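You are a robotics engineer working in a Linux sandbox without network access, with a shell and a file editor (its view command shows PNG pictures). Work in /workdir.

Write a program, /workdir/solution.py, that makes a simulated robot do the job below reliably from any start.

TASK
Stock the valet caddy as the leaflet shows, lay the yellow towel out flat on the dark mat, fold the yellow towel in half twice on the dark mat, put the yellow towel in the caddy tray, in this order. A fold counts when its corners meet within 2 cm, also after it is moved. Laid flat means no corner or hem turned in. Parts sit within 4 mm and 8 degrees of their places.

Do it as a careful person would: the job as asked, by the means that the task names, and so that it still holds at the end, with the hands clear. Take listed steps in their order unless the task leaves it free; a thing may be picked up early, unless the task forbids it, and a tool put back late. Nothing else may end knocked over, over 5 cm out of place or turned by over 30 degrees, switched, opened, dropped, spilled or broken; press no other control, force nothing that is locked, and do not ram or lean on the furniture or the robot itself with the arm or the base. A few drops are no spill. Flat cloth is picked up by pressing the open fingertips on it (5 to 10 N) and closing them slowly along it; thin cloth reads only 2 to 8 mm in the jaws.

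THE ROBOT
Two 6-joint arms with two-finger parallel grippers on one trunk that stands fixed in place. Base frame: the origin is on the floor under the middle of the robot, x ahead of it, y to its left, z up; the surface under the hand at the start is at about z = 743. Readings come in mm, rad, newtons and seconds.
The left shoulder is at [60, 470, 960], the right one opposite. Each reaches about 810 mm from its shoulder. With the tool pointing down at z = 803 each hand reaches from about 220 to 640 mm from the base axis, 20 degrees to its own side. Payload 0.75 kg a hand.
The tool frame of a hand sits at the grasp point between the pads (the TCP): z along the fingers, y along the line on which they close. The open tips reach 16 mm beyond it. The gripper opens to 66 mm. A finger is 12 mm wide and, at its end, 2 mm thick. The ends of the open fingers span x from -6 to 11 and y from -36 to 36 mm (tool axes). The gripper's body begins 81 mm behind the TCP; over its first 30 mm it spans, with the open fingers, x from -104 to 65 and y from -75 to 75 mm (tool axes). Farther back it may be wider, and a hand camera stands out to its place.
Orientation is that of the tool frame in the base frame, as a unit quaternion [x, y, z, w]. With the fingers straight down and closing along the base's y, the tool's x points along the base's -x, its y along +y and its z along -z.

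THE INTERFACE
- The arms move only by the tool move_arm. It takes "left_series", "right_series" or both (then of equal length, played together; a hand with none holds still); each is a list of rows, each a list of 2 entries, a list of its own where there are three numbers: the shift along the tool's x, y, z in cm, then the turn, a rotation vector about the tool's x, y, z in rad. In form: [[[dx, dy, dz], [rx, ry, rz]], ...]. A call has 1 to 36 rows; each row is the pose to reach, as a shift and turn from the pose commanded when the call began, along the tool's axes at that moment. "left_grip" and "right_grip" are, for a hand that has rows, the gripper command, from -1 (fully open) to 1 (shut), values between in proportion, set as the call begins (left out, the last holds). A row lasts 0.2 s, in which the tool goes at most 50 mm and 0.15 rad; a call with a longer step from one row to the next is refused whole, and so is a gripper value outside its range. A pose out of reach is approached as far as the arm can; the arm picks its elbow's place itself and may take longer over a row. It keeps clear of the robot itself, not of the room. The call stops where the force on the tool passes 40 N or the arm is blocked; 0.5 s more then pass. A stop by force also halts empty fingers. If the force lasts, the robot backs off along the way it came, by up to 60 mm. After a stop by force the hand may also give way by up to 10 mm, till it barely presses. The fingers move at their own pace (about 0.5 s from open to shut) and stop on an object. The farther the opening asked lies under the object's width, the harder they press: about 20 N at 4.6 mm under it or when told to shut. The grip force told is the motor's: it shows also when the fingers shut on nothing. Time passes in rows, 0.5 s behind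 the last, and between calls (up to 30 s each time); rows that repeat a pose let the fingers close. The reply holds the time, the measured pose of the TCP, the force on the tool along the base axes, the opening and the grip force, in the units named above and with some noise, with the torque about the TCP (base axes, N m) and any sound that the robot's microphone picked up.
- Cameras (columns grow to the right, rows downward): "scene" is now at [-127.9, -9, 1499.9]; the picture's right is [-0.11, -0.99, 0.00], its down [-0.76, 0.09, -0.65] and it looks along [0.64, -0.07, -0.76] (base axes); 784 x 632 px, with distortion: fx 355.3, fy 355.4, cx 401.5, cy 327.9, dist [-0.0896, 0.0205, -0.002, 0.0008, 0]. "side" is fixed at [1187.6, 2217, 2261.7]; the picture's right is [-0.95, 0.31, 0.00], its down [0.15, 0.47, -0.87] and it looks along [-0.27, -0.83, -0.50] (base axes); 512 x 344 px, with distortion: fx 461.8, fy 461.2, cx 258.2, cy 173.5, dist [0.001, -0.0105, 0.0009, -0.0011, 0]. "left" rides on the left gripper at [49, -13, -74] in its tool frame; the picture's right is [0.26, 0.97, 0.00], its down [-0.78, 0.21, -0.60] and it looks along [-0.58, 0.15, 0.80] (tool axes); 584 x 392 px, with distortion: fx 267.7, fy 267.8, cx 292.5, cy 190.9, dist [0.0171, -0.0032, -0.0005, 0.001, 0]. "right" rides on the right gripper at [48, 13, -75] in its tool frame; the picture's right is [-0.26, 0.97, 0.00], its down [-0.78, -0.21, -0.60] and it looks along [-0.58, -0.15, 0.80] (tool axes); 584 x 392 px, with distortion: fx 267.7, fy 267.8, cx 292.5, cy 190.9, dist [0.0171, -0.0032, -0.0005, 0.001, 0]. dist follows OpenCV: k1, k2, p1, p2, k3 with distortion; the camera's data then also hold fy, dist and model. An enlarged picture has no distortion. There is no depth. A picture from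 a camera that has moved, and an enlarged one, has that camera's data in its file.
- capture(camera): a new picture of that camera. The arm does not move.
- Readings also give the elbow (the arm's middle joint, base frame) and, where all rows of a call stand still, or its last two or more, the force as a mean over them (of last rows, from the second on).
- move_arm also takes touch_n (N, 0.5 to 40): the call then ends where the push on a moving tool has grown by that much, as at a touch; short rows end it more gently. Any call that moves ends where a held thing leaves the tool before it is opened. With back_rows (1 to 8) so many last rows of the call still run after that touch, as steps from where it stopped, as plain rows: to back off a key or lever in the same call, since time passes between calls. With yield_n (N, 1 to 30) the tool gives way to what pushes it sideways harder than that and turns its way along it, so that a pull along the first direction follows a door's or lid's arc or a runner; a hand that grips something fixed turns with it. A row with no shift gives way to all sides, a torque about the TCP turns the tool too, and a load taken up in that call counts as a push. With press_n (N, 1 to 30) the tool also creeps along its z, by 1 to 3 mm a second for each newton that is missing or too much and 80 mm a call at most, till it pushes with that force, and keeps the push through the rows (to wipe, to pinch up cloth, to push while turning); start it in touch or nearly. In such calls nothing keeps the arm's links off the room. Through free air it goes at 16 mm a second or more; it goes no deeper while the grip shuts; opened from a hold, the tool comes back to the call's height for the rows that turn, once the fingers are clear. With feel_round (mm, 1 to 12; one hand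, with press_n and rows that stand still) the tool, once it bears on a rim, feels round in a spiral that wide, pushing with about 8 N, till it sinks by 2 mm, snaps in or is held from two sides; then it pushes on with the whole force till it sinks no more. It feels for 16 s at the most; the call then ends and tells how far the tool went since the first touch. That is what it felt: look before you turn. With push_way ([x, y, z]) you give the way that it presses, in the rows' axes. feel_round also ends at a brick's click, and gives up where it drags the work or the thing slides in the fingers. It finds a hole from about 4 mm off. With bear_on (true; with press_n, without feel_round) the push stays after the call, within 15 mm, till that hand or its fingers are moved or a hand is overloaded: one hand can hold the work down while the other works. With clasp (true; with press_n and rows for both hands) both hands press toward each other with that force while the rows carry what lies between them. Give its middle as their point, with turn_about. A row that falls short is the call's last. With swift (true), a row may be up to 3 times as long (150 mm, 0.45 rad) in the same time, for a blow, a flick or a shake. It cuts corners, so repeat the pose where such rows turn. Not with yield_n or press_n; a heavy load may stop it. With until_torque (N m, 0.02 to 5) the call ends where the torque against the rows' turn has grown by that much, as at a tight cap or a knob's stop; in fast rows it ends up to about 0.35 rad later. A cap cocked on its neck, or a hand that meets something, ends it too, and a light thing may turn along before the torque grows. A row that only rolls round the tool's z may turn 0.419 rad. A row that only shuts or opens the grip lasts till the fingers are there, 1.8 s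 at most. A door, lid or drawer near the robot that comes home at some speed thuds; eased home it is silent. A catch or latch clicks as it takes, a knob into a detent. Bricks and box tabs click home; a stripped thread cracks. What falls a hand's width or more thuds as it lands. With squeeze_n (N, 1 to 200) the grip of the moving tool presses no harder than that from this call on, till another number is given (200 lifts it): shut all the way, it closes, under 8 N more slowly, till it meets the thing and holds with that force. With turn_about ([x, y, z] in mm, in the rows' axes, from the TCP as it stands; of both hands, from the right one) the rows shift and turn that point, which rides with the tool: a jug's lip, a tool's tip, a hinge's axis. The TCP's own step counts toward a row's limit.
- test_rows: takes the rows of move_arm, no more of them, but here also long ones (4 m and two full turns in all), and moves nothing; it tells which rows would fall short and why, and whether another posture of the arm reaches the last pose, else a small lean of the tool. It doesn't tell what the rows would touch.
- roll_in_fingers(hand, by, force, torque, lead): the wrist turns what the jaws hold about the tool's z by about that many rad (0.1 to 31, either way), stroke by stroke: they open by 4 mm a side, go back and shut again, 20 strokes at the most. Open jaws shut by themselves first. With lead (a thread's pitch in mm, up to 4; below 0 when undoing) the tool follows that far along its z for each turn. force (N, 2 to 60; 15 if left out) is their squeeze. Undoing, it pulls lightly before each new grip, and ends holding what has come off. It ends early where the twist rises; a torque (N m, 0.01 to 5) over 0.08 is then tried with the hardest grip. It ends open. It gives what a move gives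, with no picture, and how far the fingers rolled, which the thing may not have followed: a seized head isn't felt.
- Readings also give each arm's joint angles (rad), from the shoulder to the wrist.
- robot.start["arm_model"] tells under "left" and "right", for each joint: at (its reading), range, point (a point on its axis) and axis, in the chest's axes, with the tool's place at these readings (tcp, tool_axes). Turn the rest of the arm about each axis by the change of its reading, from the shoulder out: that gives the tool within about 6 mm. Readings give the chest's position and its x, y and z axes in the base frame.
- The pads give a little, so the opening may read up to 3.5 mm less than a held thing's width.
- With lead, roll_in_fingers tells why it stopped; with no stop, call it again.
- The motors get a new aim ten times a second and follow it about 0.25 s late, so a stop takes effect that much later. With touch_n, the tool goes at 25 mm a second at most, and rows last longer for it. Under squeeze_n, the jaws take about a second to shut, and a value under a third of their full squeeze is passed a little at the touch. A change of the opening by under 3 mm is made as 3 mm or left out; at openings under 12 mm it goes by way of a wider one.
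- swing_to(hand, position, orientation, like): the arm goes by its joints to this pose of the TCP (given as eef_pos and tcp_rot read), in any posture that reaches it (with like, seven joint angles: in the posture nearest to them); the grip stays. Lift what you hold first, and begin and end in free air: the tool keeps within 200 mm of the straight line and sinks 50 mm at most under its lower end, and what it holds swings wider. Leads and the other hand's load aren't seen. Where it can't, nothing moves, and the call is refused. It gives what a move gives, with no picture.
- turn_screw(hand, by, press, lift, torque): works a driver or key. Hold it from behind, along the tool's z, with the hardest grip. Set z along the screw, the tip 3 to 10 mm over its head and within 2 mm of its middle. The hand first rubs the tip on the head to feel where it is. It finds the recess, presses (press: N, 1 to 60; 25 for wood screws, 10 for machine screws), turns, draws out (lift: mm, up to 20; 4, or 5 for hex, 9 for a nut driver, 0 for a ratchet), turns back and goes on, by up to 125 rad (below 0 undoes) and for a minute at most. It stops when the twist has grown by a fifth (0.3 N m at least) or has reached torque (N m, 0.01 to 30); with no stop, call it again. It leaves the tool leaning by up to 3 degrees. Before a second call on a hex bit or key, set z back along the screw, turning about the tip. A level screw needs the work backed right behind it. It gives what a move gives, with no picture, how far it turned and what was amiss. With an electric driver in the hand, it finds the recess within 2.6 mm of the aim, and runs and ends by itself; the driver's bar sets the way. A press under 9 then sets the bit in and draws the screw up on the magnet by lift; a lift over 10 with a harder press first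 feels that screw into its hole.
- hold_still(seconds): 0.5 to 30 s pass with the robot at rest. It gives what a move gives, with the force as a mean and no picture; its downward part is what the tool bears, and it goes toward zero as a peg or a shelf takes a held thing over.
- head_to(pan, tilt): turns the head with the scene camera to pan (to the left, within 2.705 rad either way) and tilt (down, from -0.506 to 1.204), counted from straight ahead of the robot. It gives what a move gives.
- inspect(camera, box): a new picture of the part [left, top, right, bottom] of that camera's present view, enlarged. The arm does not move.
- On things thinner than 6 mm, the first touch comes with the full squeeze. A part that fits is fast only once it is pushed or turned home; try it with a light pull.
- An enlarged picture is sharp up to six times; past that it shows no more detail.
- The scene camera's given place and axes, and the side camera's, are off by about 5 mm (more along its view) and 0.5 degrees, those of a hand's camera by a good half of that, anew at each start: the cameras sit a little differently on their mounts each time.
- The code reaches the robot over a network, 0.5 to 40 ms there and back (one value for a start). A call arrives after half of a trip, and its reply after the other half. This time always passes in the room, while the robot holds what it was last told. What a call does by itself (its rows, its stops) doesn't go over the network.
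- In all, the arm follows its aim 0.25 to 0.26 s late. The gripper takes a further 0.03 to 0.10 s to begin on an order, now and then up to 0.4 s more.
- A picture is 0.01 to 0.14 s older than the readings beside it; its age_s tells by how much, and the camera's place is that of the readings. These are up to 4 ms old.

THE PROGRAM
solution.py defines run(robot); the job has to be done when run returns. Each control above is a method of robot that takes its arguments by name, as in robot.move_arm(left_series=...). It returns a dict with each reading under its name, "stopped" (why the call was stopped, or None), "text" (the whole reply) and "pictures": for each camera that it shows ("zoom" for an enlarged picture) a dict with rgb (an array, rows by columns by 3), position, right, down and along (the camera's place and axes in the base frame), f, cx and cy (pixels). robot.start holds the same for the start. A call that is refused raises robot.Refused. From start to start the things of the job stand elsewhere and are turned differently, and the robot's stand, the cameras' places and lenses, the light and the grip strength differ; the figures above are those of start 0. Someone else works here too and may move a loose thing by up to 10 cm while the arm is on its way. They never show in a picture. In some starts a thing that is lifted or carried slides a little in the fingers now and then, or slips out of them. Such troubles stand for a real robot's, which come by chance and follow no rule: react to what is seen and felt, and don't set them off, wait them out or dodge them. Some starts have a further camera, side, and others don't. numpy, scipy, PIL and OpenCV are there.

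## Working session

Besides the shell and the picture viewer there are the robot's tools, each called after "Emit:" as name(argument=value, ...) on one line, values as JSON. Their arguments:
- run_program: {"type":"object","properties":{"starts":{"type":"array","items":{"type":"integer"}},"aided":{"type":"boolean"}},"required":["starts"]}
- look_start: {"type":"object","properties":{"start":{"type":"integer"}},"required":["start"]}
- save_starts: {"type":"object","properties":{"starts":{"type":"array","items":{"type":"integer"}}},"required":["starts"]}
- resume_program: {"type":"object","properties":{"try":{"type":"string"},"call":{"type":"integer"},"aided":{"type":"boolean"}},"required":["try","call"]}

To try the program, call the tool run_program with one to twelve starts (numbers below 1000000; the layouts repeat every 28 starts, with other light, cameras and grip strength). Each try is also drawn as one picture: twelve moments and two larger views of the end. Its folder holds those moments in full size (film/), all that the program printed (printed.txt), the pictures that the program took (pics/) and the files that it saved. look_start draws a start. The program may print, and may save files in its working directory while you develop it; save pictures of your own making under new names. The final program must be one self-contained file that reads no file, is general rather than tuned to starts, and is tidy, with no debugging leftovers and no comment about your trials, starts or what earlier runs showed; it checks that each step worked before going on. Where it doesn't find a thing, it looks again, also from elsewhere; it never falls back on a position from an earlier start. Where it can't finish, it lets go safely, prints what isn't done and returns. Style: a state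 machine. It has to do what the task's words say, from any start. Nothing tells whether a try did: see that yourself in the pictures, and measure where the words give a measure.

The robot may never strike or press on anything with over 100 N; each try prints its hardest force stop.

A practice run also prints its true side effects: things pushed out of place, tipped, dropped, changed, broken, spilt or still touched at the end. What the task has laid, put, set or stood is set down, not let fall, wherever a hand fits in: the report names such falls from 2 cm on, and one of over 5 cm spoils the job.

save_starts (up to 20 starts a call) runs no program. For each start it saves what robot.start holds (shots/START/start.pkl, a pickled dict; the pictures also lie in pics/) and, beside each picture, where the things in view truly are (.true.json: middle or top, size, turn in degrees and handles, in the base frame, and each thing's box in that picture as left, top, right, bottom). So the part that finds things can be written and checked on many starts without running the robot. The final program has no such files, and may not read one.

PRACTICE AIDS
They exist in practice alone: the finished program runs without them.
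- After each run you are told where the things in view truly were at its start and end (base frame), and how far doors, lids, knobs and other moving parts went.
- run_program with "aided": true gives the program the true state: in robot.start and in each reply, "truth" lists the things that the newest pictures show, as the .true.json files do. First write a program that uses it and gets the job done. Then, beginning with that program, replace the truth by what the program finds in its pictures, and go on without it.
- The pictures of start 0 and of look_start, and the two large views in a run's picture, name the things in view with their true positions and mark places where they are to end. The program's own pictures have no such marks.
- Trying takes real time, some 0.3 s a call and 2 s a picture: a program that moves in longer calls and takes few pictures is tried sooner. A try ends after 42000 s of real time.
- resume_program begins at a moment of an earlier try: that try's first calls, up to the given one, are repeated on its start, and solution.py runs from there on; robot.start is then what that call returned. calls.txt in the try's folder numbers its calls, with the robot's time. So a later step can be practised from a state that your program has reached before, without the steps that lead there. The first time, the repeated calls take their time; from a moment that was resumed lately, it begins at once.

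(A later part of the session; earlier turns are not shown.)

```bash
cd /workdir; cat src/00_head.py src/10_geometry.py src/20_arm.py
```

```text
"""Stocks the valet caddy, then spreads, folds and stows the yellow towel."""
import copy
import itertools
import math
import re
from collections import Counter
from contextlib import suppress
from dataclasses import dataclass, field, replace
from enum import Enum, auto

import cv2
import numpy as np
from scipy import ndimage
from scipy.optimize import least_squares, linear_sum_assignment
from scipy.spatial.transform import Rotation

# Lengths are in mm and angles in rad, in the robot's base frame unless noted.
UP = np.array([0.0, 0.0, 1.0])
MAT_Z = 743.0
BENCH_Z = 740.0
MAT_HALF = np.array([200.0, 210.0])
WORK_AREA = np.array([[-235.0, -480.0], [200.0, 548.0]])    # the bench, from the mat's middle
DECK_X, DECK_Z = 170.0, 835.0       # front edge and top of the robot's own deck
TIP = 16.0                          # the fingertips reach this far beyond the TCP
FULL_OPENING = 66.0
TRAVEL_Z = 1010.0                   # a held bottle clears the standing ones


class Trouble(Exception):
    """A step did not work out; the state machine decides what to do about it."""


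# ---------------------------------------------------------------- geometry

def turned(vector):
    """The rotation matrix of a rotation vector."""
    return cv2.Rodrigues(np.asarray(vector, float))[0]


def turn_of(matrix):
    """The rotation vector of a rotation matrix."""
    return Rotation.from_matrix(matrix).as_rotvec()


def length(vector):
    return np.linalg.norm(vector, axis=-1)


def unit(vector):
    vector = np.asarray(vector, float)
    return vector / (length(vector)[..., None] + 1e-9)


def wrap(angle):
    return (angle + math.pi) % (2 * math.pi) - math.pi


def bearing(vector):
    return math.atan2(vector[1], vector[0])


def heading(angle):
    return np.stack([np.cos(angle), np.sin(angle)], -1)


def across(vector):
    """A plane vector turned a quarter turn to the left."""
    vector = np.asarray(vector, float)
    return np.stack([-vector[..., 1], vector[..., 0]], -1)


def at(xy, z):
    """Plane points raised to the height z."""
    xy = np.asarray(xy, float)[..., :2]
    return np.concatenate([xy, np.broadcast_to(z, xy.shape[:-1])[..., None]], -1)


@dataclass
class Frame:
    """A position and heading on the bench."""
    origin: np.ndarray
    yaw: float

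    def world(self, local):
        local = np.asarray(local, float)
        x = heading(self.yaw)
        return self.origin + local[..., :1] * x + local[..., 1:2] * across(x)

    def local(self, world):
        x = heading(self.yaw)
        offset = np.asarray(world, float)[..., :2] - self.origin
        return np.stack([offset @ x, offset @ across(x)], -1)


@dataclass
class Place:
    """A tool pose: the TCP, the heading the hand camera looks in when the fingers point
    down, and the lean of the fingers from the vertical (direction times angle)."""
    point: np.ndarray
    yaw: float
    lean: np.ndarray = field(default_factory=lambda: np.zeros(2))

    @property
    def axes(self):
        tilt = turned([self.lean[1], -self.lean[0], 0.0])
        return tilt @ turned(self.yaw * UP) @ np.diag([-1.0, 1.0, -1.0])

    @property
    def tip(self):
        return self.point + TIP * self.axes[:, 2]

    def world(self, local):
        return self.point + np.asarray(local, float) @ self.axes.T

    def local(self, world):
        return (np.asarray(world, float) - self.point) @ self.axes

    def shifted(self, shift):
        return replace(self, point=self.point + shift)

    def at_height(self, z):
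        return replace(self, point=at(self.point, z))

    def with_tip(self, tip):
        return self.shifted(tip - self.tip)

    def toward(self, other, share):
        return Place(self.point + share * (other.point - self.point),
                     self.yaw + share * (other.yaw - self.yaw),
                     self.lean + share * (other.lean - self.lean))


class View:
    """A picture with the place and lens of the camera that took it."""

    def __init__(self, picture):
        self.rgb = np.ascontiguousarray(picture["rgb"])
        self.origin = np.array(picture["position"], float)
        u, _, v = np.linalg.svd(np.array([picture["right"], picture["down"], picture["along"]]))
        self.axes = (u @ v).T
        self.lens = np.array([[picture["f"], 0, picture["cx"]],
                              [0, picture.get("fy", picture["f"]), picture["cy"]], [0, 0, 1.0]])
        self.distortion = np.array(picture.get("dist", np.zeros(5)), float)
        self.size = np.array(self.rgb.shape[1::-1])
        self.free = np.ones(self.rgb.shape[:2], bool)       # not hidden by the fingers

    def project(self, points):
        local = (np.asarray(points, float) - self.origin) @ self.axes
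        depth = np.maximum(local[..., 2], 1e-3)
        x, y = local[..., 0] / depth, local[..., 1] / depth
        square = np.minimum(x * x + y * y, 4.0)
        k1, k2, p1, p2, k3 = self.distortion
        gain = 1 + square * (k1 + square * (k2 + square * k3))
        x, y = np.clip(x, -9, 9), np.clip(y, -9, 9)
        u = x * gain + 2 * p1 * x * y + p2 * (square + 2 * x * x)
        v = y * gain + 2 * p2 * x * y + p1 * (square + 2 * y * y)
        return np.stack([u, v], -1) * self.lens.diagonal()[:2] + self.lens[:2, 2]

    def sight(self, pixels):
        """The directions of pixels in the camera's own axes."""
        pixels = np.asarray(pixels, float)
        flat = cv2.undistortPoints(pixels.reshape(-1, 1, 2), self.lens, self.distortion)
        return at(flat.reshape(pixels.shape), 1.0)

    def on_level(self, pixels, z):
        rays = self.sight(pixels) @ self.axes.T
        return self.origin + rays * ((z - self.origin[2]) / np.minimum(rays[..., 2:], -1e-3))

    def sample(self, image, points, outside=0.0):
        return pick(image, self.project(points), outside)

    def behind(self, bodies):
        """A copy in which convex bodies, each given by points, hide a part of the picture."""
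        hidden = np.zeros(self.free.shape, np.uint8)
        for points in bodies:
            pixels = self.project(points).clip(-5000, 5000).round().astype(np.int32)
            cv2.fillConvexPoly(hidden, cv2.convexHull(pixels), 1)
        view = copy.copy(self)
        view.free = self.free & ~grown(hidden, 0.02 * self.lens[0, 0])
        return view

    def sees(self, points):
        return self.sample(self.free.astype(np.float32), points) > 0.99


def pick(image, pixels, outside=0.0):
    """The values of an image at fractional pixels."""
    image = np.asarray(image, np.float32)
    flat = np.asarray(pixels, np.float32).reshape(-1, 2)
    count = len(flat)
    grid = np.resize(flat, (count // 1024 + 1, 1024, 2)) if count else np.zeros((1, 1, 2), np.float32)
    values = cv2.remap(image, grid, None, cv2.INTER_LINEAR, borderValue=(outside,) * 4)
    return values.reshape(-1, *image.shape[2:])[:count].reshape(pixels.shape[:-1] + image.shape[2:])


def blurred(image, sigma):
    return cv2.GaussianBlur(np.asarray(image, np.float32), (0, 0), sigma)


def disc(radius):
    return cv2.getStructuringElement(cv2.MORPH_ELLIPSE, (2 * int(radius) + 1,) * 2)


def grown(mask, radius):
    return cv2.dilate(mask.astype(np.uint8), disc(radius)) > 0


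def shrunk(mask, radius):
    return cv2.erode(mask.astype(np.uint8), disc(radius)) > 0


# ---------------------------------------------------------------- the arms

class Arm:
    """One arm's kinematics, with its calibrated joint offsets and its joints' friction."""

    JOINTS = [0, 1, 3, 4, 5, 6]
    LAG_RISING = np.array([3.0, 10.0, 8.0, 3.0, 2.0, 4.0]) / 1000
    LAG_FALLING = np.array([-3.0, -25.0, -6.0, -3.0, -9.0, -4.0]) / 1000
    LOWEST = np.array([-2.0, -1.2, 0.55, -1.5, 0.2, -2.9])
    HIGHEST = np.array([2.0, 1.05, 2.7, 1.5, 2.1, 2.9])

    def __init__(self, name, start):
        model, chest = start["arm_model"][name], np.array(start["chest position"])
        self.name = name
        self.side = 1.0 if name == "left" else -1.0
        self.home = np.array(model["at"])[self.JOINTS]
        self.home_axes = unit(np.array(model["axis"])[self.JOINTS])
        self.home_points = np.array(model["point"])[self.JOINTS] + chest
        self.home_tcp = np.array(model["tcp"]) + chest
        self.home_tool = Rotation.from_matrix(np.array(model["tool_axes"]).T).as_matrix()
        self.shoulder = self.home_points[1]
        self.offsets = np.zeros(6)      # true joint angles less the readings
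        self.mount = np.zeros(6)        # the camera's shift and turn on its mount
        self.lag = np.zeros(6)          # commanded joint angles less the readings
        self.gains = np.ones(3)         # the camera's white balance
        self.load = None                # the part that the fingers hold
        self.obstacles = []             # the parts that stand by while it handles the towel
        self.read(start)
        self.eye_point = self.eye(View(start["pictures"][name]))[0]

    def read(self, reply):
        rough = np.array(reply[self.name + "_joint angles"])[self.JOINTS]
        self.told_point = np.array(reply[self.name + "_eef_pos"])
        self.told_axes = Rotation.from_quat(reply[self.name + "_tcp_rot"]).as_matrix()
        self.joints = self.refine(self.told_point, self.told_axes, rough)[0]
        self.width = reply[self.name + "_width"]
        self.force = np.array(reply[self.name + "_contact_force"])

    def forward(self, joints):
        """The TCP, the tool's axes and the Jacobian at these joint angles."""
        turn, shift = np.eye(3), np.zeros(3)
        axes, points = [], []
        for axis, point, angle in zip(self.home_axes, self.home_points, joints - self.home):
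            axes.append(turn @ axis)
            points.append(turn @ point + shift)
            turn = turn @ turned(axis * angle)
            shift = points[-1] - turn @ point
        tcp = turn @ self.home_tcp + shift
        jacobian = np.hstack([np.cross(axes, tcp - np.array(points)), axes]).T
        return tcp, turn @ self.home_tool, jacobian

    def refine(self, point, axes, joints):
        for _ in range(20):
            tcp, tool, jacobian = self.forward(joints)
            error = np.r_[point - tcp, turn_of(axes @ tool.T)]
            if length(error[:3]) < 0.05 and length(error[3:]) < 2e-4:
                return joints, True
            step = np.linalg.lstsq(jacobian, error, rcond=None)[0]
            joints = joints + step * min(1.0, 0.5 / np.abs(step).max())
        return joints, False

    def azimuth(self, point):
        return bearing(point[:2] - self.shoulder[:2])

    def solve(self, place, slack=0.0):
        """The joint readings that truly put the tool at a place; None if it is out of reach."""
        axes = place.axes
        wrist = place.point - length(self.home_tcp - self.home_points[4]) * axes[:, 2]
        if length(wrist - self.shoulder) > length(np.diff(self.home_points[[1, 2, 4]], axis=0)).sum():
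            return None
        azimuth = self.azimuth(wrist)
        seed = np.array([-self.side * azimuth, 0.3, 1.3, 0.0, 1.2, self.side * (place.yaw - azimuth)])
        joints, found = self.refine(place.point, axes, seed)
        joints = joints - self.offsets
        within = np.all(joints > self.LOWEST - slack) and np.all(joints < self.HIGHEST + slack)
        return joints if found and within else None

    def reaches(self, *places):
        return all(self.solve(place) is not None for place in places)

    @property
    def place(self):
        """Where the tool truly is."""
        tcp, axes, _ = self.forward(self.joints + self.offsets)
        lean = unit(axes[:2, 2]) * math.acos(np.clip(-axes[2, 2], -1, 1))
        upright = turned([-lean[1], lean[0], 0.0]) @ axes
        near = self.side * (self.joints[5] + self.joints[3] - self.joints[0])
        return Place(tcp, near + wrap(bearing(-upright[:, 0]) - near), lean)

    def lag_after(self, lag, step):
        """The friction's lag once the joints have been asked to turn by a step."""
        share = np.clip(np.abs(step) / 0.003, 0, 1)
        falling = self.LAG_FALLING.copy()
        falling[1] *= length(self.told_point[:2] - self.shoulder[:2]) / 330
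        return lag + share * (np.where(step > 0, self.LAG_RISING, falling) - lag)

    def camera(self, joints, eye, offsets, mount):
        """The true origin and axes of the hand camera; eye is its told place on the tool."""
        tcp, axes, _ = self.forward(joints + offsets)
        return tcp + axes @ (eye[0] + mount[:3]), axes @ turned(mount[3:]) @ eye[1]

    def eye(self, view):
        return self.told_axes.T @ (view.origin - self.told_point), self.told_axes.T @ view.axes

    def finger_outlines(self):
        """For each finger, points in the tool's axes whose hull encloses it."""
        half = self.width / 2
        shape = np.array([[x, y, z] for z, xs, ys in FINGER_SECTIONS for x in xs for y in ys])
        return [(shape + [0, half, 0]) * [1, side, 1] for side in (1, -1)]

    def leaning(self, point, yaw=None, most=0.7, spare=12.0):
        """The most upright place, leaning away from the shoulder, that reaches a point."""
        way = unit(point[:2] - self.shoulder[:2])
        for angle in np.arange(0.0, most + 0.01, 0.05):
            place = Place(np.array(point, float), bearing(way) if yaw is None else yaw, way * angle)
            if self.reaches(place.shifted(at(way * spare, spare))):
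                return place
        raise Trouble(f"the {self.name} hand does not reach {np.round(point)}")

    def aimed(self, target, distance, yaw, lean):
        """The place from which the camera sees a target just beyond the open fingertips."""
        axes = Place(target, yaw, lean).axes
        return Place(target - axes @ (self.eye_point + distance * SIGHT_LINE), yaw, lean)

    def viewpoints(self, target, distance, lowest):
        """Places from which to look down on a target, the best first and each from another side."""
        azimuth, found = self.azimuth(target), []
        for roll in (0.0, 0.8, -0.8, 1.6, -1.6, 2.4, -2.4):
            for outward in np.arange(0.0, 0.9, 0.1):
                lean = outward * heading(azimuth) - 0.3 * heading(azimuth + roll)
                place = self.aimed(target, distance, azimuth + roll, lean)
                if place.point[2] > lowest and self.reaches(place, self.aimed(target, distance, azimuth + roll, 0.9 * lean)):
                    found.append((outward + 0.05 * abs(place.yaw - self.place.yaw), place))
                    break
        return [place for _, place in sorted(found, key=lambda pair: pair[0])]

    def within_reach(self, place):
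        """A place in free air, leaning further out or in if that is needed to reach it."""
        way = unit(place.point[:2] - self.shoulder[:2])
        for angle in sorted(0.05 * np.arange(-10, 29), key=lambda angle: abs(angle - 0.01)):
            leant = replace(place, lean=place.lean + way * angle)
            if self.reaches(leant, leant.shifted(at(way * 8, 0.0))):
                return leant
        raise Trouble(f"the {self.name} hand does not reach {np.round(place.point)}")


SIGHT_LINE = np.array([-0.32, 0.0, 0.947])      # in the tool's axes
# A finger's cross sections in the tool's axes: z, its extent in x, and in y beyond the pad.
FINGER_SECTIONS = [(17.0, (-5.0, 7.0), (0.0, 3.0)),
                   (-14.0, (-8.0, 15.0), (0.0, 14.0)),
                   (-36.0, (-11.0, 17.0), (0.0, 38.0)),
                   (-70.0, (-16.0, 15.0), (0.0, 36.0))]
# The gripper's body as boxes in the tool's axes: its rail, its motor, its stalk and the camera.
BODY = np.array([[[-25.0, -75.0, -111.0], [42.0, 75.0, -81.0]],
                 [[-28.0, -40.0, -170.0], [28.0, 40.0, -111.0]],
                 [[-104.0, -25.0, -150.0], [-28.0, 25.0, -95.0]],
                 [[35.0, -25.0, -90.0], [65.0, 25.0, -62.0]]])
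BODY_POINTS = np.array([point for box in BODY for point in itertools.product(*np.linspace(*box, 6).T)])


def hands_apart(first, second):
    """The gap between the bodies of two hands at their places."""
    points = np.vstack([a.local(b.world(BODY_POINTS)) for a, b in ((first, second), (second, first))])[:, None]
    return float(length(np.maximum(BODY[:, 0] - points, points - BODY[:, 1]).clip(0)).min())


class Rig:
    """The robot's controls in terms of true places."""

    def __init__(self, robot):
        self.robot = robot
        self.left, self.right = self.arms = [Arm(name, robot.start) for name in ("left", "right")]

    def other(self, arm):
        return self.right if arm is self.left else self.left

    def _read(self, reply):
        for arm in self.arms:
            arm.read(reply)
        return reply

    def wait(self, seconds):
        self._read(self.robot.hold_still(seconds=seconds))

    @staticmethod
    def _steps(paths, speed):
        """The paths cut into rows, with the same number of rows for each arm."""
        steps = {arm: [] for arm in paths}
        starts = {arm: arm.place for arm in paths}
        for goals in zip(*paths.values()):
            goals = dict(zip(paths, goals))
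            count = max(max(length(goal.point - starts[arm].point),
                            330 * length(turn_of(goal.axes @ starts[arm].axes.T)),
                            330 * abs(goal.yaw - starts[arm].yaw))
                        for arm, goal in goals.items()) / (0.2 * speed)
            count = max(1, math.ceil(count))
            for arm, goal in goals.items():
                steps[arm] += [starts[arm].toward(goal, (i + 1) / count) for i in range(count)]
            starts = goals
        return steps

    def _keep_apart(self, ways):
        now = {arm: arm.place for arm in self.arms}
        least = min(5.0, hands_apart(*now.values()) - 2)
        for places in zip(*ways.values()):
            if hands_apart(*{**now, **dict(zip(ways, places))}.values()) < least:
                raise Trouble("the hands would meet")

    def move(self, paths, speed=200.0, opening=None, pause=0, **options):
        """Takes each arm through its places (mm a second); returns why it stopped, or None."""
        paths = {arm: path if isinstance(path, list) else [path] for arm, path in paths.items()}
        plans, ways = {}, self._steps(paths, speed)
        self._keep_apart(ways)
        for arm, steps in ways.items():
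            plans[arm] = [arm.solve(step, slack=0.1) for step in steps + steps[-1:] * pause]
            if any(joints is None for joints in plans[arm]):
                raise Trouble(f"a way is out of the {arm.name} hand's reach")
        first, count = 0, len(next(iter(plans.values())))
        while first < count:
            call = dict(options)
            lags = {}
            for arm, plan in plans.items():
                call[arm.name + "_series"], lags[arm] = self._rows(arm, plan[first:first + 36])
            stopped = self._call(call, plans, opening)
            for arm, lag in lags.items():
                arm.lag = lag * (0.0 if stopped else 1.0)
            brushed = re.search(r"row (\d+).*left the tool", stopped or "")
            if stopped and (not brushed or any(arm.load for arm in plans)):
                return stopped
            first += max(1, int(brushed[1]) - 1) if brushed else 36     # cloth that slides off is no hindrance
        short = any(length(arm.place.point - path[-1].point) > 25 for arm, path in paths.items())
        return "a hand fell short" if short else None

    @staticmethod
    def _rows(arm, plan):
        """Rows that lead the joints by their friction's lag, and the lag at their end."""
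        origin, axes, _ = arm.forward(arm.joints + arm.lag)
        rows, lag, last = [], arm.lag, arm.joints
        shift, turn = np.zeros(3), np.eye(3)
        for joints in plan:
            lag, last = arm.lag_after(lag, joints - last), joints
            tcp, tool, _ = arm.forward(joints + lag)
            step, swing = axes.T @ (tcp - origin) - shift, turn_of(turn.T @ axes.T @ tool)
            share = 1 / max(1.0, length(step) / 49, length(swing) / 0.147)
            shift, turn = shift + share * step, turn @ turned(share * swing)
            rows.append([(shift / 10).tolist(), turn_of(turn).tolist()])
        return rows, lag

    def _call(self, call, arms, opening):
        if opening is not None:
            for arm in arms:
                call[arm.name + "_grip"] = float(np.clip(1 - 2 * opening / FULL_OPENING, -1, 1))
        try:
            return self._read(self.robot.move_arm(**call))["stopped"]
        except self.robot.Refused as refusal:
            raise Trouble(f"a move was refused: {refusal}") from None

    def allows(self, arm, place):
        """Whether the robot lets a hand go straight to a place, which may be near its own deck."""
        origin, axes, _ = arm.forward(arm.joints + arm.lag)
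        joints = arm.solve(place, slack=0.1)
        if joints is None:
            return False
        tcp, tool, _ = arm.forward(joints)
        row = [(axes.T @ (tcp - origin) / 10).tolist(), turn_of(axes.T @ tool).tolist()]
        return "fall short" not in self.robot.test_rows(**{arm.name + "_series": [row]})["text"]

    def stay(self, arms, rows=1, opening=None, **options):
        """Rows that stand still, to work the fingers or to press."""
        call = {arm.name + "_series": [[[0, 0, 0], [0, 0, 0]]] * rows for arm in arms}
        return self._call({**call, **options}, arms, opening)

    def press(self, shifts, force, rows, opening=None, **options):
        """Presses hands down while each slides by its shift in all but the last two rows."""
        call, shares = {"press_n": force}, np.minimum(np.arange(1, rows + 1) / (rows - 2), 1.0)
        for arm, shift in shifts.items():
            step = at(shift, 0.0) @ arm.told_axes
            call[arm.name + "_series"] = [[(share * step / 10).tolist(), [0, 0, 0]] for share in shares]
        call["push_way"] = unit(sum(-UP @ arm.told_axes for arm in shifts)).tolist()
        return self._call({**call, **options}, list(shifts), opening)

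    def go(self, paths, **options):
        """A move that has to reach its end."""
        stopped = self.move(paths, **options)
        if stopped:
            raise Trouble(f"a move ended early: {stopped}")

    def settle(self, arm, goal, spot=np.zeros(3), within=1.0, tries=3):
        """Corrects sideways until a spot that rides with the tool stands where the goal has it."""
        for _ in range(tries):
            here = arm.place
            miss = (goal.world(spot) - here.world(spot))[:2]
            trace('  settle', miss, here.point[2] - goal.point[2], length(here.lean - goal.lean) * 1000)  # dev
            if length(miss) < within:
                return
            self.go({arm: here.shifted(at(0.8 * miss, -0.7))}, pause=3)

    def travel(self, arm, goal, height=TRAVEL_Z, **options):
        """Goes up, over and down to a place."""
        here = arm.place
        path = [goal]
        if goal.point[2] < height - 5:
            path.insert(0, arm.within_reach(goal.at_height(height)))
        if here.point[2] < height - 15:
            path.insert(0, arm.within_reach(here.at_height(height)))
        self.go({arm: path}, **options)

    def rest(self, arm):
        """Draws a hand back to its own side, out of the other's way."""
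        goal = Place(at(arm.shoulder[:2] + [270.0, 0.0], TRAVEL_Z + 40), 0.0)
        here, there = arm.place, self.other(arm).place
        if hands_apart(here, there) < 30 or hands_apart(here.at_height(there.point[2]), there) < 15:
            away = unit((here.world(BODY_POINTS) - there.world(BODY_POINTS)).mean(0)[:2])
            self.go({arm: arm.within_reach(here.shifted(at(90 * away, 25.0)))})
        if length(here.point - goal.point) > 60:
            self.travel(arm, goal)

    def _true_view(self, arm, picture):
        view = View(picture)
        view.rgb = cv2.transform(view.rgb, np.diag(arm.gains))
        view.joints, view.eye = arm.joints, arm.eye(view)
        view.origin, view.axes = arm.camera(arm.joints, view.eye, arm.offsets, arm.mount)
        return view.behind([arm.place.world(outline) for outline in arm.finger_outlines()])

    def look(self, arm):
        return self._true_view(arm, self.robot.capture(camera=arm.name)["pictures"][arm.name])

    def enlarge(self, arm, view, points, margin=0.0):
        """An enlarged picture of the part of a present view that holds the points."""
        pixels = view.project(points).reshape(-1, 2)
        low = np.clip(pixels.min(0) - margin, 0, view.size - 12)
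        high = np.clip(pixels.max(0) + margin, low + 10, view.size - 1)
        reply = self.robot.inspect(camera=arm.name, box=[int(v) for v in (*low, *high)])
        return self._true_view(arm, reply["pictures"]["zoom"])
```

```bash
cd /workdir; cat src/60_towel.py src/80_stock.py; cat dev/mock.py
```

```text
# ---------------------------------------------------------------- seeing the towel

SIDE = 314.0
FRINGE = 3.0        # the towel's outline shows this far beyond its hems
WHOLE, HALF = SIDE + 2 * FRINGE, SIDE / 2 + 2 * FRINGE
CLOTH_Z = MAT_Z + 1.5
FAR_LEFT, NEAR_LEFT, NEAR_RIGHT, FAR_RIGHT = range(4)
SQUARE = np.array([[1, 1], [-1, 1], [-1, -1], [1, -1]])


@dataclass
class Corner:
    """A point of the towel's outline, the ways of its two edges, how far these run straight,
    and how little it looks like a single square corner lying flat."""
    point: np.ndarray
    ways: np.ndarray
    runs: np.ndarray
    flaw: float

    @property
    def inward(self):
        return unit(self.ways.sum(0))


def fit_line(points):
    """A point on the line through some points, and its way from the first to the last."""
    middle = points.mean(0)
    way = np.linalg.svd(points - middle, full_matrices=False)[2][0]
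    return middle, way * np.sign(way @ (points[-1] - points[0]))


def crossing(first, second):
    (a, u), (b, v) = first, second
    return a + u * ((b - a) @ across(v)) / (u @ across(v) + 1e-9)


class Outline:
    """The towel from above, pieced together from views, on a grid of 1 mm around a point."""

    def __init__(self, views, around, reach=420):
        self.views = views
        self.low = np.round(around[:2]) - reach
        grid = at(plan_grid(self.low, self.low + 2 * reach, 1.0), CLOTH_Z)
        total, weights = np.zeros(grid.shape[:2] + (2,)), np.zeros(grid.shape[:2])
        for view in views:
            rays = grid - view.origin
            steep = -unit(rays)[..., 2]
            weight = view.sees(grid) * (steep > 0.6) * (400 * steep / length(rays)) ** 6
            layers = np.dstack([likeness(view.rgb, "yellow"), view.rgb[..., 0] / towel_red(view)])
            total += weight[..., None] * view.sample(layers, grid)
            weights += weight
        yellow, self.shade = np.moveaxis(total / (weights[..., None] + 1e-9), -1, 0)
        self.seen = weights > 0
        labels, count = ndimage.label(grown(shrunk(blurred(yellow, 1.0) > 0.5, 2), 4))
        sizes = np.bincount(labels.ravel(), minlength=2)[1:]
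        self.mask = ndimage.binary_fill_holes((labels == sizes.argmax() + 1) & (blurred(yellow, 1.0) > 0.5))
        self.area = float(self.mask.sum())
        self.border = np.zeros((0, 2))
        if self.area > 4000:
            contours = cv2.findContours(self.mask.astype(np.uint8), cv2.RETR_EXTERNAL, cv2.CHAIN_APPROX_NONE)[0]
            points = ndimage.gaussian_filter1d(max(contours, key=len)[:, 0, ::-1].astype(float), 1.5, axis=0, mode="wrap")
            run = np.r_[0, np.cumsum(length(np.diff(points, axis=0)))]
            self.border = self.low + np.stack([np.interp(np.arange(run[-1]), run, c) for c in points.T], -1)

    def value(self, image, points):
        return pick(image, (np.asarray(points)[..., :2] - self.low)[..., ::-1])

    @property
    def middle(self):
        return self.low + np.argwhere(self.mask).mean(0)

    def box(self):
        """The least rectangle around the outline: its frame, turned least, and its size."""
        middle, size, degrees = cv2.minAreaRect(self.border.astype(np.float32))
        quarters = round(degrees / 90)
        return Frame(np.array(middle), math.radians(degrees - 90 * quarters)), np.roll(size, quarters)

    def quad(self):
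        """Where the lines of its four edges meet: far left, near left, near right, far right."""
        frame, size = self.box()
        local, lines = frame.local(self.border) / (size / 2), []
        for axis, sign in ((0, 1), (1, 1), (0, -1), (1, -1)):
            edge = (sign * local[:, axis] > 0.6) & (np.abs(local[:, 1 - axis]) < 0.6)
            if edge.sum() < 20:
                raise Trouble("the towel has no four edges")
            lines.append(fit_line(self.border[edge][np.argsort(local[edge, 1 - axis])]))
        return np.array([crossing(lines[i], lines[(i + 1) % 4]) for i in range(4)])

    def sides(self):
        """The lengths of its left, near, right and far edge."""
        corners = self.quad()
        return length(np.roll(corners, -1, 0) - corners)

    def raggedness(self, numbers=(0, 1, 2, 3), within=math.inf):
        """How far the outline and the lines of its four edges part at the most, within some
        distance of some of its corners."""
        corners = self.quad()
        ideal = np.linspace(corners, np.roll(corners, 1, 0), 160).reshape(-1, 2)
        gaps = length(ideal[:, None] - self.border)
        near = length(np.vstack([ideal, self.border])[:, None] - corners[list(numbers)]).min(1) < within
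        return float(np.r_[gaps.min(1), gaps.min(0)][near].max())

    def hem(self, first, second):
        """Two of its corners, measured each by itself, and the way from the edge between them inward."""
        quad = self.quad()
        along = unit(quad[second] - quad[first])
        inward = across(along) * np.sign((quad.mean(0) - quad[first]) @ across(along))
        corners = [self.corner_near(quad[first], [inward, along]), self.corner_near(quad[second], [inward, -along])]
        if any(corner is None for corner in corners):
            raise Trouble("a corner of the towel is not to be seen")
        return corners, inward

    def measures(self, sides, under, over, ragged):
        """Whether it is four-sided, with its sides so little under and over some lengths."""
        try:
            excess = self.sides() - sides
        except Trouble:
            return False
        trace('measures', self.quad().mean(0), self.box()[0].yaw, excess, 'rag', self.raggedness(), 'area', self.area / SIDE ** 2)  # dev
        return excess.min() > -under and excess.max() < over and self.raggedness() < ragged

    def cut_off(self):
        """The points of the border beyond which nothing was seen."""
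        return self.border[self.value(grown(~self.seen, 6), self.border) > 0.5]

    def edge_points(self):
        """The points of the border at which the towel was seen to end."""
        return self.border[self.value(grown(~self.seen, 4), self.border) < 0.5]

    def corner_near(self, guess, ways):
        """The corner near a guess from which two edges run along these ways; None if it is not seen."""
        ways = np.array(ways)
        local = (self.edge_points() - guess) @ ways.T
        local = local[length(local) < 100]
        if len(local) < 30:
            return None
        offsets = local - local[local.sum(1).argmin()]
        edges = [(along > 8) & (along < 45) & (out < along) for out, along in (offsets.T, offsets.T[::-1])]
        if min(edge.sum() for edge in edges) < 6:
            return None
        return guess + [np.median(local[edge, axis]) for axis, edge in enumerate(edges)] @ ways

    def corners(self):
        """The outline's points, the most like a flat corner first."""
        border = self.border
        before, after = (unit(np.roll(border, k, 0) - border) for k in (22, -22))
        sharp = (before * after).sum(1) - 2 * (self.value(self.mask, border + 8 * unit(before + after)) < 0.5)
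        peaks = np.nonzero((sharp == ndimage.maximum_filter1d(sharp, 41, mode="wrap")) & (sharp > -0.7))[0]
        creases = length(np.dstack(np.gradient(blurred(self.shade, 1.5)))) * shrunk(self.mask, 6)
        found = []
        for peak in peaks:
            arms = [border[(peak + sign * np.arange(5, int(SIDE) + 20)) % len(border)] for sign in (1, -1)]
            lines = [fit_line(arm[:35]) for arm in arms]
            ways = np.array([way for _, way in lines])
            point = crossing(*lines)
            blunt = length(point - border[peak])
            if blunt > 25:
                point = border[peak]
            sector = point + np.linspace(0, 45, 23)[:, None, None] * unit(np.linspace(*ways, 15))
            crease = np.percentile(self.value(creases, sector), 95)
            unseen = self.value(grown(~self.seen, 6), sector).max()
            parts = [abs(ways[0] @ ways[1]) / 0.25, max(blunt - 2.5, 0) / 3, crease / 0.012, 9 * unseen]
            found.append(Corner(point, ways, np.array([straight_run(point, arm) for arm in arms]), float(length(parts))))
            found[-1].parts = parts  # dev
        return sorted(found, key=lambda corner: corner.flaw)

    def hems(self):
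        """Each edge that runs a whole side's length from corner to corner: its flaw, its corners
        from left to right as seen from outside, and the way from it inward."""
        for first, second in itertools.permutations(self.corners(), 2):
            along = unit(second.point - first.point)
            inward, short = across(along), abs(length(second.point - first.point) - WHOLE)
            if short < 50 and min(first.inward @ unit(inward + along), second.inward @ unit(inward - along)) > 0.85:
                bulge = length(np.linspace(first.point, second.point, 60)[:, None] - self.border).min(1).max()
                yield first.flaw + second.flaw + (short + bulge) / 8, (first.point, second.point), inward

    def is_flat(self):
        """Whether the whole towel shows, with no corner or hem turned in."""
        return (self.measures(WHOLE, 20, 10, 12.5) and self.area > 0.995 * SIDE ** 2
                and sum(flaw < 6 for flaw, _, _ in self.hems()) == 4)


def straight_run(start, points):
    """How far a row of points keeps to a straight line from its start."""
    for count in range(len(points), 10, -5):
        offsets = points[:count] - start
        if np.abs(offsets @ across(unit(offsets[-1]))).max() < 2 + 0.03 * count:
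            return float(length(offsets[-1]))
    return 0.0


def towel_red(view):
    """The red of the towel where it is well lit."""
    reds = view.rgb[..., 0][likeness(view.rgb, "yellow") > 0.5]
    return float(np.percentile(reds, 70)) if len(reds) > 50 else 200.0


def glance(rig, arm, target):
    """The towel's outline near a point, as one hand sees it from two sides."""
    views = []
    places = arm.viewpoints(at(target, CLOTH_Z), 330, HOVER_Z + 20)
    for place in [place for place in places if hands_apart(place, rig.other(arm).place) > 40][:2]:
        rig.travel(arm, place, height=HOVER_Z + 40, opening=FULL_OPENING, pause=2)
        views.append(rig.look(arm))
    keep('scan', views, around=target)  # dev
    outline = Outline(views, target)
    if len(outline.border) == 0:
        raise Trouble("the towel is not where it was laid")
    return outline


def peer(rig, arm, corner, outward, slant):
    """An enlarged view of a corner from outside, in which the edges of its layers show."""
    target, azimuth = at(corner - 20 * outward, CLOTH_Z), arm.azimuth(corner)
    for roll, lean in itertools.product((0.0, 0.6, -0.6, 1.2, -1.2), slant - np.array([0.0, 0.15, 0.3, 0.45])):
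        yaw = azimuth + wrap(bearing(-outward) + roll - azimuth)
        place = arm.aimed(target, 240, yaw, -lean * outward - 0.33 * heading(yaw))
        if arm.reaches(place) and clearance(place, FULL_OPENING, arm.obstacles) > 15:
            rig.travel(arm, place, height=HOVER_Z, opening=FULL_OPENING, pause=2)
            return rig.enlarge(arm, rig.look(arm), at(target[:2] + 60 * heading(np.arange(6)), CLOTH_Z))
    raise Trouble("a corner of the towel is not to be seen")


def scan(rig, arms, around, distance=430.0):
    """Looks down on the towel near a point till its whole outline has been seen."""
    views, target, used = [], np.array(around[:2], float), Counter()
    for _ in range(6):
        arm = min(arms, key=lambda arm: length(target - arm.shoulder[:2]))
        places = arm.viewpoints(at(target, CLOTH_Z), distance, HOVER_Z + 40)
        if not places:
            break
        if rig.other(arm) in arms:
            rig.rest(rig.other(arm))
        key = tuple(np.round(target / 80))
        rig.travel(arm, places[used[key] % len(places)], height=HOVER_Z + 40, opening=FULL_OPENING, pause=2)
        used[key] += 1
        views.append(rig.look(arm))
        outline = Outline(views, around)
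        gaps = outline.cut_off()
        if len(gaps) == 0:
            keep('scan', views, around=around)  # dev
            return outline
        farthest = gaps[length(gaps - outline.middle).argmax()]
        target = gaps[length(gaps - farthest) < 120].mean(0)
    keep('scan', views, around=around)  # dev
    raise Trouble("the towel is not to be seen whole")


# ---------------------------------------------------------------- the job

class State(Enum):
    CALIBRATE = auto()
    READ_LEAFLET = auto()
    FIND_CADDY = auto()
    FIND_PARTS = auto()
    NEXT_PART = auto()
    HAND_OVER = auto()
    SEAT_PART = auto()
    CHECK_STOCK = auto()
    FIND_TOWEL = auto()
    DRAW_OUT = auto()
    DOUBLE = auto()
    TAKE_SECOND = auto()
    OPEN_OUT = auto()
    SPREAD = auto()
    FOLD_ONCE = auto()
    FOLD_AGAIN = auto()
    STOW = auto()
    CHECK_TRAY = auto()
    DONE = auto()


class Stocking:
    """The states that find the bench's things and stock the caddy."""

    def __init__(self, robot):
        self.rig = Rig(robot)
        self.first_views = [View(picture) for name, picture in robot.start["pictures"].items() if name != "side"]
        self.failures = Counter()
        self.mat = self.caddy = self.layout = self.part = None
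        self.feet = {}          # where the parts stand that are not yet in the caddy
        self.seated = []

    def standing(self, but=None):
        loose = [(part.shape, foot) for part, foot in self.feet.items() if part is not but]
        return loose + [(part.shape, self.seat_of(part)) for part in self.seated]

    def seat_of(self, part):
        return at(self.caddy.world(self.layout[part]), HOLE_Z)

    def level_at(self, xy):
        return MAT_Z if np.all(np.abs(self.mat.local(xy)) < MAT_HALF) else BENCH_Z

    def looks(self, arm, targets, distance, turn=0):
        """Views down on some points; each further turn takes them from another side."""
        views = []
        for target in targets:
            places = arm.viewpoints(target, distance, HOVER_Z + 40)
            if places:
                self.rig.travel(arm, places[turn % len(places)], height=HOVER_Z + 40,
                                opening=FULL_OPENING, pause=2)
                views.append(self.rig.look(arm))
        return views

    def calibrate(self):
        rig, turn = self.rig, self.failures[State.CALIBRATE]
        mat = self.mat or rough_mat(self.first_views)
        middle = mat.origin if mat else rig.left.shoulder[:2] * [1, 0] + [400.0, 0.0]
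        for arm in rig.arms:
            rig.rest(arm)
        shots = [shot for arm in rig.arms for shot in survey(rig, arm, middle, 1 - 0.06 * turn)]
        self.mat = rough_mat([view for _, view in shots])
        if self.mat is None:
            raise Trouble("the mat is not to be seen")
        self.mat, misfit = calibrate(rig, self.mat, shots)
        trace('cal', self.mat.origin, self.mat.yaw * 1000, misfit)  # dev
        keep('cal', dict(mat=self.mat, L=(rig.left.offsets, rig.left.mount), R=(rig.right.offsets, rig.right.mount)))  # dev
        if misfit > 0.6:
            raise Trouble("the pictures of the mat do not agree")
        for arm in rig.arms:
            balance_white(arm, self.mat, [view for own, view in shots if own is arm])
        return State.READ_LEAFLET

    def read_leaflet(self):
        rig, arm, turn = self.rig, self.rig.right, self.failures[State.READ_LEAFLET]
        for sideways in (-200, -80, -320, 40, 160):
            target = at(self.mat.world([MAT_HALF[0] + 90, sideways - 30 * turn]), 850.0 - 20 * turn)
            place = arm.aimed(target, 400, 0.0, np.array([0.7 - 0.1 * turn, 0.0]))
            if not arm.reaches(place):
                continue
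            rig.go({arm: place}, opening=FULL_OPENING, pause=2)
            view = rig.look(arm)
            keep('leaf', view)  # dev
            for corners in caddy_drawings(view)[:3]:
                close = rig.enlarge(arm, view, view.origin + 400 * view.sight(corners) @ view.axes.T, 8)
                keep('leafz', close)  # dev
                for outline in caddy_drawings(close)[:2]:
                    self.layout = read_drawing(close, outline)
                    if self.layout:
                        trace('leaflet', sideways, [self.layout[part][0] for part in PARTS])  # dev
                        return State.FIND_CADDY
        raise Trouble("the leaflet could not be read")

    def refined_caddy(self, view, caddy):
        for part in self.seated:
            view = without(view, part.shape, at(caddy.world(self.layout[part]), HOLE_Z))
        return measure_caddy(view, caddy, [self.layout[part] for part in self.seated])

    def locate_caddy(self, turn=0):
        arm, views = self.rig.right, []
        around = self.caddy.origin if self.caddy else self.mat.world([0.0, -2 * MAT_HALF[1]])
        for shift in ([0, 0], [0, -150], [120, 0], [-100, 0], [0, 150]):
            views += self.looks(arm, [at(around + shift, BLOCK_Z)], 420, turn)
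            caddy, sure = find_caddy(views, around - 250, around + 250)
            trace('caddy', sure, caddy and caddy.origin)  # dev
            if sure > 0.45:
                for view in self.looks(arm, [at(caddy.world(BLOCK.mean(0)), BLOCK_Z)], 330, turn):
                    views.append(view)
                    caddy = find_caddy([view], caddy.origin - 30, caddy.origin + 30)[0] or caddy
                    caddy = self.refined_caddy(view, caddy)
                    if caddy:
                        self.caddy = caddy
                        return view
        raise Trouble("the caddy is not to be seen")

    def find_caddy(self):
        self.locate_caddy(self.failures[State.FIND_CADDY])
        self.rig.rest(self.rig.right)
        return State.FIND_PARTS

    def find_parts(self):
        rig, turn = self.rig, sum(self.failures.values())
        wanted = [part for part in PARTS if part not in self.seated]
        low, high = self.mat.origin + WORK_AREA
        views = []
        for arm, rows, least in ((rig.left, (480, 330), 0.45), (rig.left, (180, 40), 0.4),
                                 (rig.right, (-100, -350), 0.3)):
            rig.rest(rig.other(arm))
            spots = [[-130, rows[1]], [-130, rows[0]], [20, rows[0]], [20, rows[1]]]
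            views += self.looks(arm, at(self.mat.world(spots), 800.0), 360, turn)
            found = find_parts(views, wanted, low, high)
            keep('items', views)  # dev
            trace('parts', *[(part.colour, xy, sure) for part, (xy, sure) in found.items()])  # dev
            self.feet = {part: at(xy, self.level_at(xy)) for part, (xy, sure) in found.items() if sure > least}
            if len(self.feet) == len(wanted) and (turn == 0 or arm is rig.right):
                return State.NEXT_PART
        raise Trouble("not all parts are to be seen")

    def next_part(self):
        if not self.feet:
            return State.CHECK_STOCK
        middle = self.handover_spot()
        self.part = min(self.feet, key=lambda part: (part.shape is STICK, self.layout[part][0] != 0,
                                                     length(self.feet[part] - middle)))
        near = length(self.feet[self.part][:2] - self.rig.right.shoulder[:2]) < 570
        return State.SEAT_PART if near else State.HAND_OVER

    def handover_spot(self, part=None):
        """A free spot on the mat, as near to both shoulders as may be."""
        spots = self.mat.world(plan_grid(30 - MAT_HALF, MAT_HALF - 29, 10.0).reshape(-1, 2))
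        cost = np.max([length(spots - arm.shoulder[:2]) for arm in self.rig.arms], 0)
        cost += 2 * np.maximum(DECK_X + 125 - spots[:, 0], 0)
        for _, foot in self.standing(but=part) if part else []:
            cost += 3 * np.maximum(90 - length(spots - foot[:2]), 0)
        return at(spots[cost.argmin()], MAT_Z)

    def hand_over(self):
        rig, part = self.rig, self.part
        standing = self.standing(but=part)
        rig.rest(rig.right)
        pick_up(rig, rig.left, part, self.feet[part], grips(part), standing)
        self.feet[part] = set_down(rig, rig.left, self.handover_spot(part), standing)
        return State.SEAT_PART

    def seat_part(self):
        rig, arm, part = self.rig, self.rig.right, self.part
        rig.rest(rig.left)
        standing = self.standing(but=part)
        load = best_grip(rig, arm, grips(part), self.seat_of(part), standing)[0]
        pick_up(rig, arm, part, self.feet[part], [load], standing)
        yaw = best_grip(rig, arm, [arm.load], self.seat_of(part), standing)[1].yaw
        peek = 7 * heading(yaw)     # so that the hole shows beside the held part
        carry(rig, arm, at(self.seat_of(part)[:2] + peek, BLOCK_Z + 30), yaw, standing)
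        for attempt in range(3):
            view = check_load(rig, arm, play=3.0 if attempt else 1.2)
            view = without(view, part.shape, arm.place.world(arm.load.foot))
            caddy = self.refined_caddy(view, self.caddy)
            if caddy is None:
                raise Trouble("the caddy is not where it was")
            trace('  caddy moved', caddy.origin - self.caddy.origin, (caddy.yaw - self.caddy.yaw) * 1000)  # dev
            self.caddy = caddy
            nudge = 1.5 * (attempt > 0) * heading(2.4 * (attempt + 2 * self.failures[State.SEAT_PART]))
            if sink_into(rig, arm, self.seat_of(part)[:2] + nudge, yaw):
                release(rig, arm)
                report(part)  # dev
                del self.feet[part]
                self.seated.append(part)
                return State.NEXT_PART if self.in_its_hole(rig.look(arm), part) else State.CHECK_STOCK
            rig.go({arm: [arm.load.place(at(self.seat_of(part)[:2] + shift, BLOCK_Z + 25), yaw)
                          for shift in (0.0, peek)]}, speed=50, pause=2)
        raise Trouble(f"the {part.name} does not go into its hole")

    def in_its_hole(self, view, part):
        seat = self.seat_of(part)
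        sure = find_parts([view], [part], seat[:2] - 6, seat[:2] + 6, HOLE_Z)[part][1]
        trace('  seated', part.colour, sure)  # dev
        return sure > 0.35

    def check_stock(self):
        """Looks at the caddy, and again from other sides at each part that does not show in its hole."""
        arm = self.rig.right
        view = self.locate_caddy(self.failures[State.CHECK_STOCK])
        keep('stock', view, caddy=self.caddy)  # dev
        missing = []
        for part in self.seated:
            top = self.seat_of(part) + part.shape.height * UP
            closer = (other for turn in range(4) for other in self.looks(arm, [top], 240, turn))
            if not any(self.in_its_hole(seen, part) for seen in itertools.chain([view], closer)):
                missing.append(part)
        self.rig.rest(arm)
        self.seated = [part for part in self.seated if part not in missing]
        if missing:
            raise Trouble(f"the {missing[0].name} does not stand in its hole")
        return State.FIND_TOWEL if len(self.seated) == len(PARTS) else State.FIND_PARTS

    def let_go(self):
        """Stands a held part on the mat and raises both hands."""
        for arm in self.rig.arms:
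            arm.load = arm.load and felt_load(arm)
            if arm.load:
                self.feet[self.part] = set_down(self.rig, arm, self.handover_spot(self.part),
                                                self.standing(but=self.part))


"""kinematic dry run: reach, clearances and exceptions only"""
from lib import *
import lib
S0=start(0)
class MockRig(Rig):
    def __init__(s):
        super().__init__(FakeRobot(S0)); s.polys=[]; s.maxlean=0; s.taut=1e9; s.standing=[]; s.worst={}; s.state=''
        for a in s.arms: a.width=66.
        s.pic={a:S0['pictures'][a.name] for a in s.arms}; s.eyes={a:a.eye(View(s.pic[a])) for a in s.arms}
    def note(s,kind,v,info):
        k=(kind,s.state)
        if v<s.worst.get(k,(1e9,))[0]: s.worst[k]=(round(float(v)),info)
    def move(s,paths,speed=200.,opening=None,pause=0,**o):
        paths={a:p if isinstance(p,list) else [p] for a,p in paths.items()}
        ways=s._steps(paths,speed); now={a:a.place for a in s.arms}
        for ps in zip(*ways.values()):
            P={**now,**dict(zip(ways,ps))}; s.note('hands',hands_apart(*P.values()),[(np.round(p.tip).tolist(),round(float(p.yaw),2),np.round(p.lean,2).tolist()) for p in P.values()])
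        for a,steps in ways.items():
            if opening is not None: a.width=max(opening,2.5)
            pl=[a.solve(q,slack=0.1) for q in steps]
            if any(j is None for j in pl): raise Trouble(f'way out of {a.name} reach {[(np.round(q.tip),q.yaw,q.lean) for q,j in zip(steps,pl) if j is None][0]}')
            for q in steps:
                info=(a.name,np.round(q.tip).tolist(),round(float(q.yaw),2),np.round(q.lean,2).tolist())
                if q.point[2]<900:
                    P=q.world(np.vstack([hand_points(a.width),BODY_POINTS]))
                    s.note('floor',q.world(np.vstack([BODY_POINTS,*[o[4:] for o in a.finger_outlines()]]))[:,2].min()-MAT_Z,info)
                    s.note('deck',np.maximum(P[:,0]-DECK_X,P[:,2]-DECK_Z).min(),info)
                    if q.point[1]<-50: s.note('parts',min(np.maximum(length(P[:,:2]-f[:2])-r,P[:,2]-f[2]-h).min() for sh,f in s.standing for r,h in ((sh.radius,sh.height-sh.cap),(sh.top_radius,sh.height))),info)
            a.joints=pl[-1]; a.told_point,a.told_axes,_=a.forward(a.joints)
            s.maxlean=max(s.maxlean,*[length(q.lean) for q in steps])
        pull=max(0,span(s)-s.taut)*0.6; w=unit(s.right.place.tip-s.left.place.tip); s.left.force=pull*w; s.right.force=-pull*w
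    def stay(s,arms,rows=1,opening=None,**o):
        for a in arms:
            if opening is not None: a.width=max(opening,2.5)
    def press(s,shifts,force,rows,opening=None,**o):
        s.move({a:a.place.shifted(at(v,0.)) for a,v in shifts.items()},opening=opening)
        for a in shifts: a.force=np.array([0,0,9.])
    def wait(s,t): pass
    def enlarge(s,a,v,*p): return v
    def allows(s,a,p): return True
    def look(s,a):
        v=View(s.pic[a]); v.origin,v.axes=a.camera(a.joints,s.eyes[a],a.offsets,a.mount); v.rgb=np.full_like(v.rgb,70)
        for P in s.polys:
            P=np.array(P,float); Q=np.vstack([np.linspace(p,q,20) for p,q in zip(P,np.roll(P,-1,0))])
            cv2.fillPoly(v.rgb,[(v.project(at(Q,CLOTH_Z)).clip(-3000,3000)*8).astype(np.int32)],(220,190,40),cv2.LINE_AA,3)
        return v.behind([a.place.world(o) for o in a.finger_outlines()])
LAYOUTS=pickle.load(open('/workdir/dev/layouts.pkl','rb'))
def make(n):
    mat,c,yaw=LAYOUTS[n]
    job=Job(FakeRobot(S0)); job.rig=MockRig(); job.mat=Frame(np.array(mat,float),0.); job.caddy=Frame(np.array(c),yaw)
    job.layout=dict(zip(PARTS,np.vstack(list(HOLES.values())))); job.seated=list(PARTS); job.rig.standing=job.standing(); job.visits=Counter()
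    return job
```

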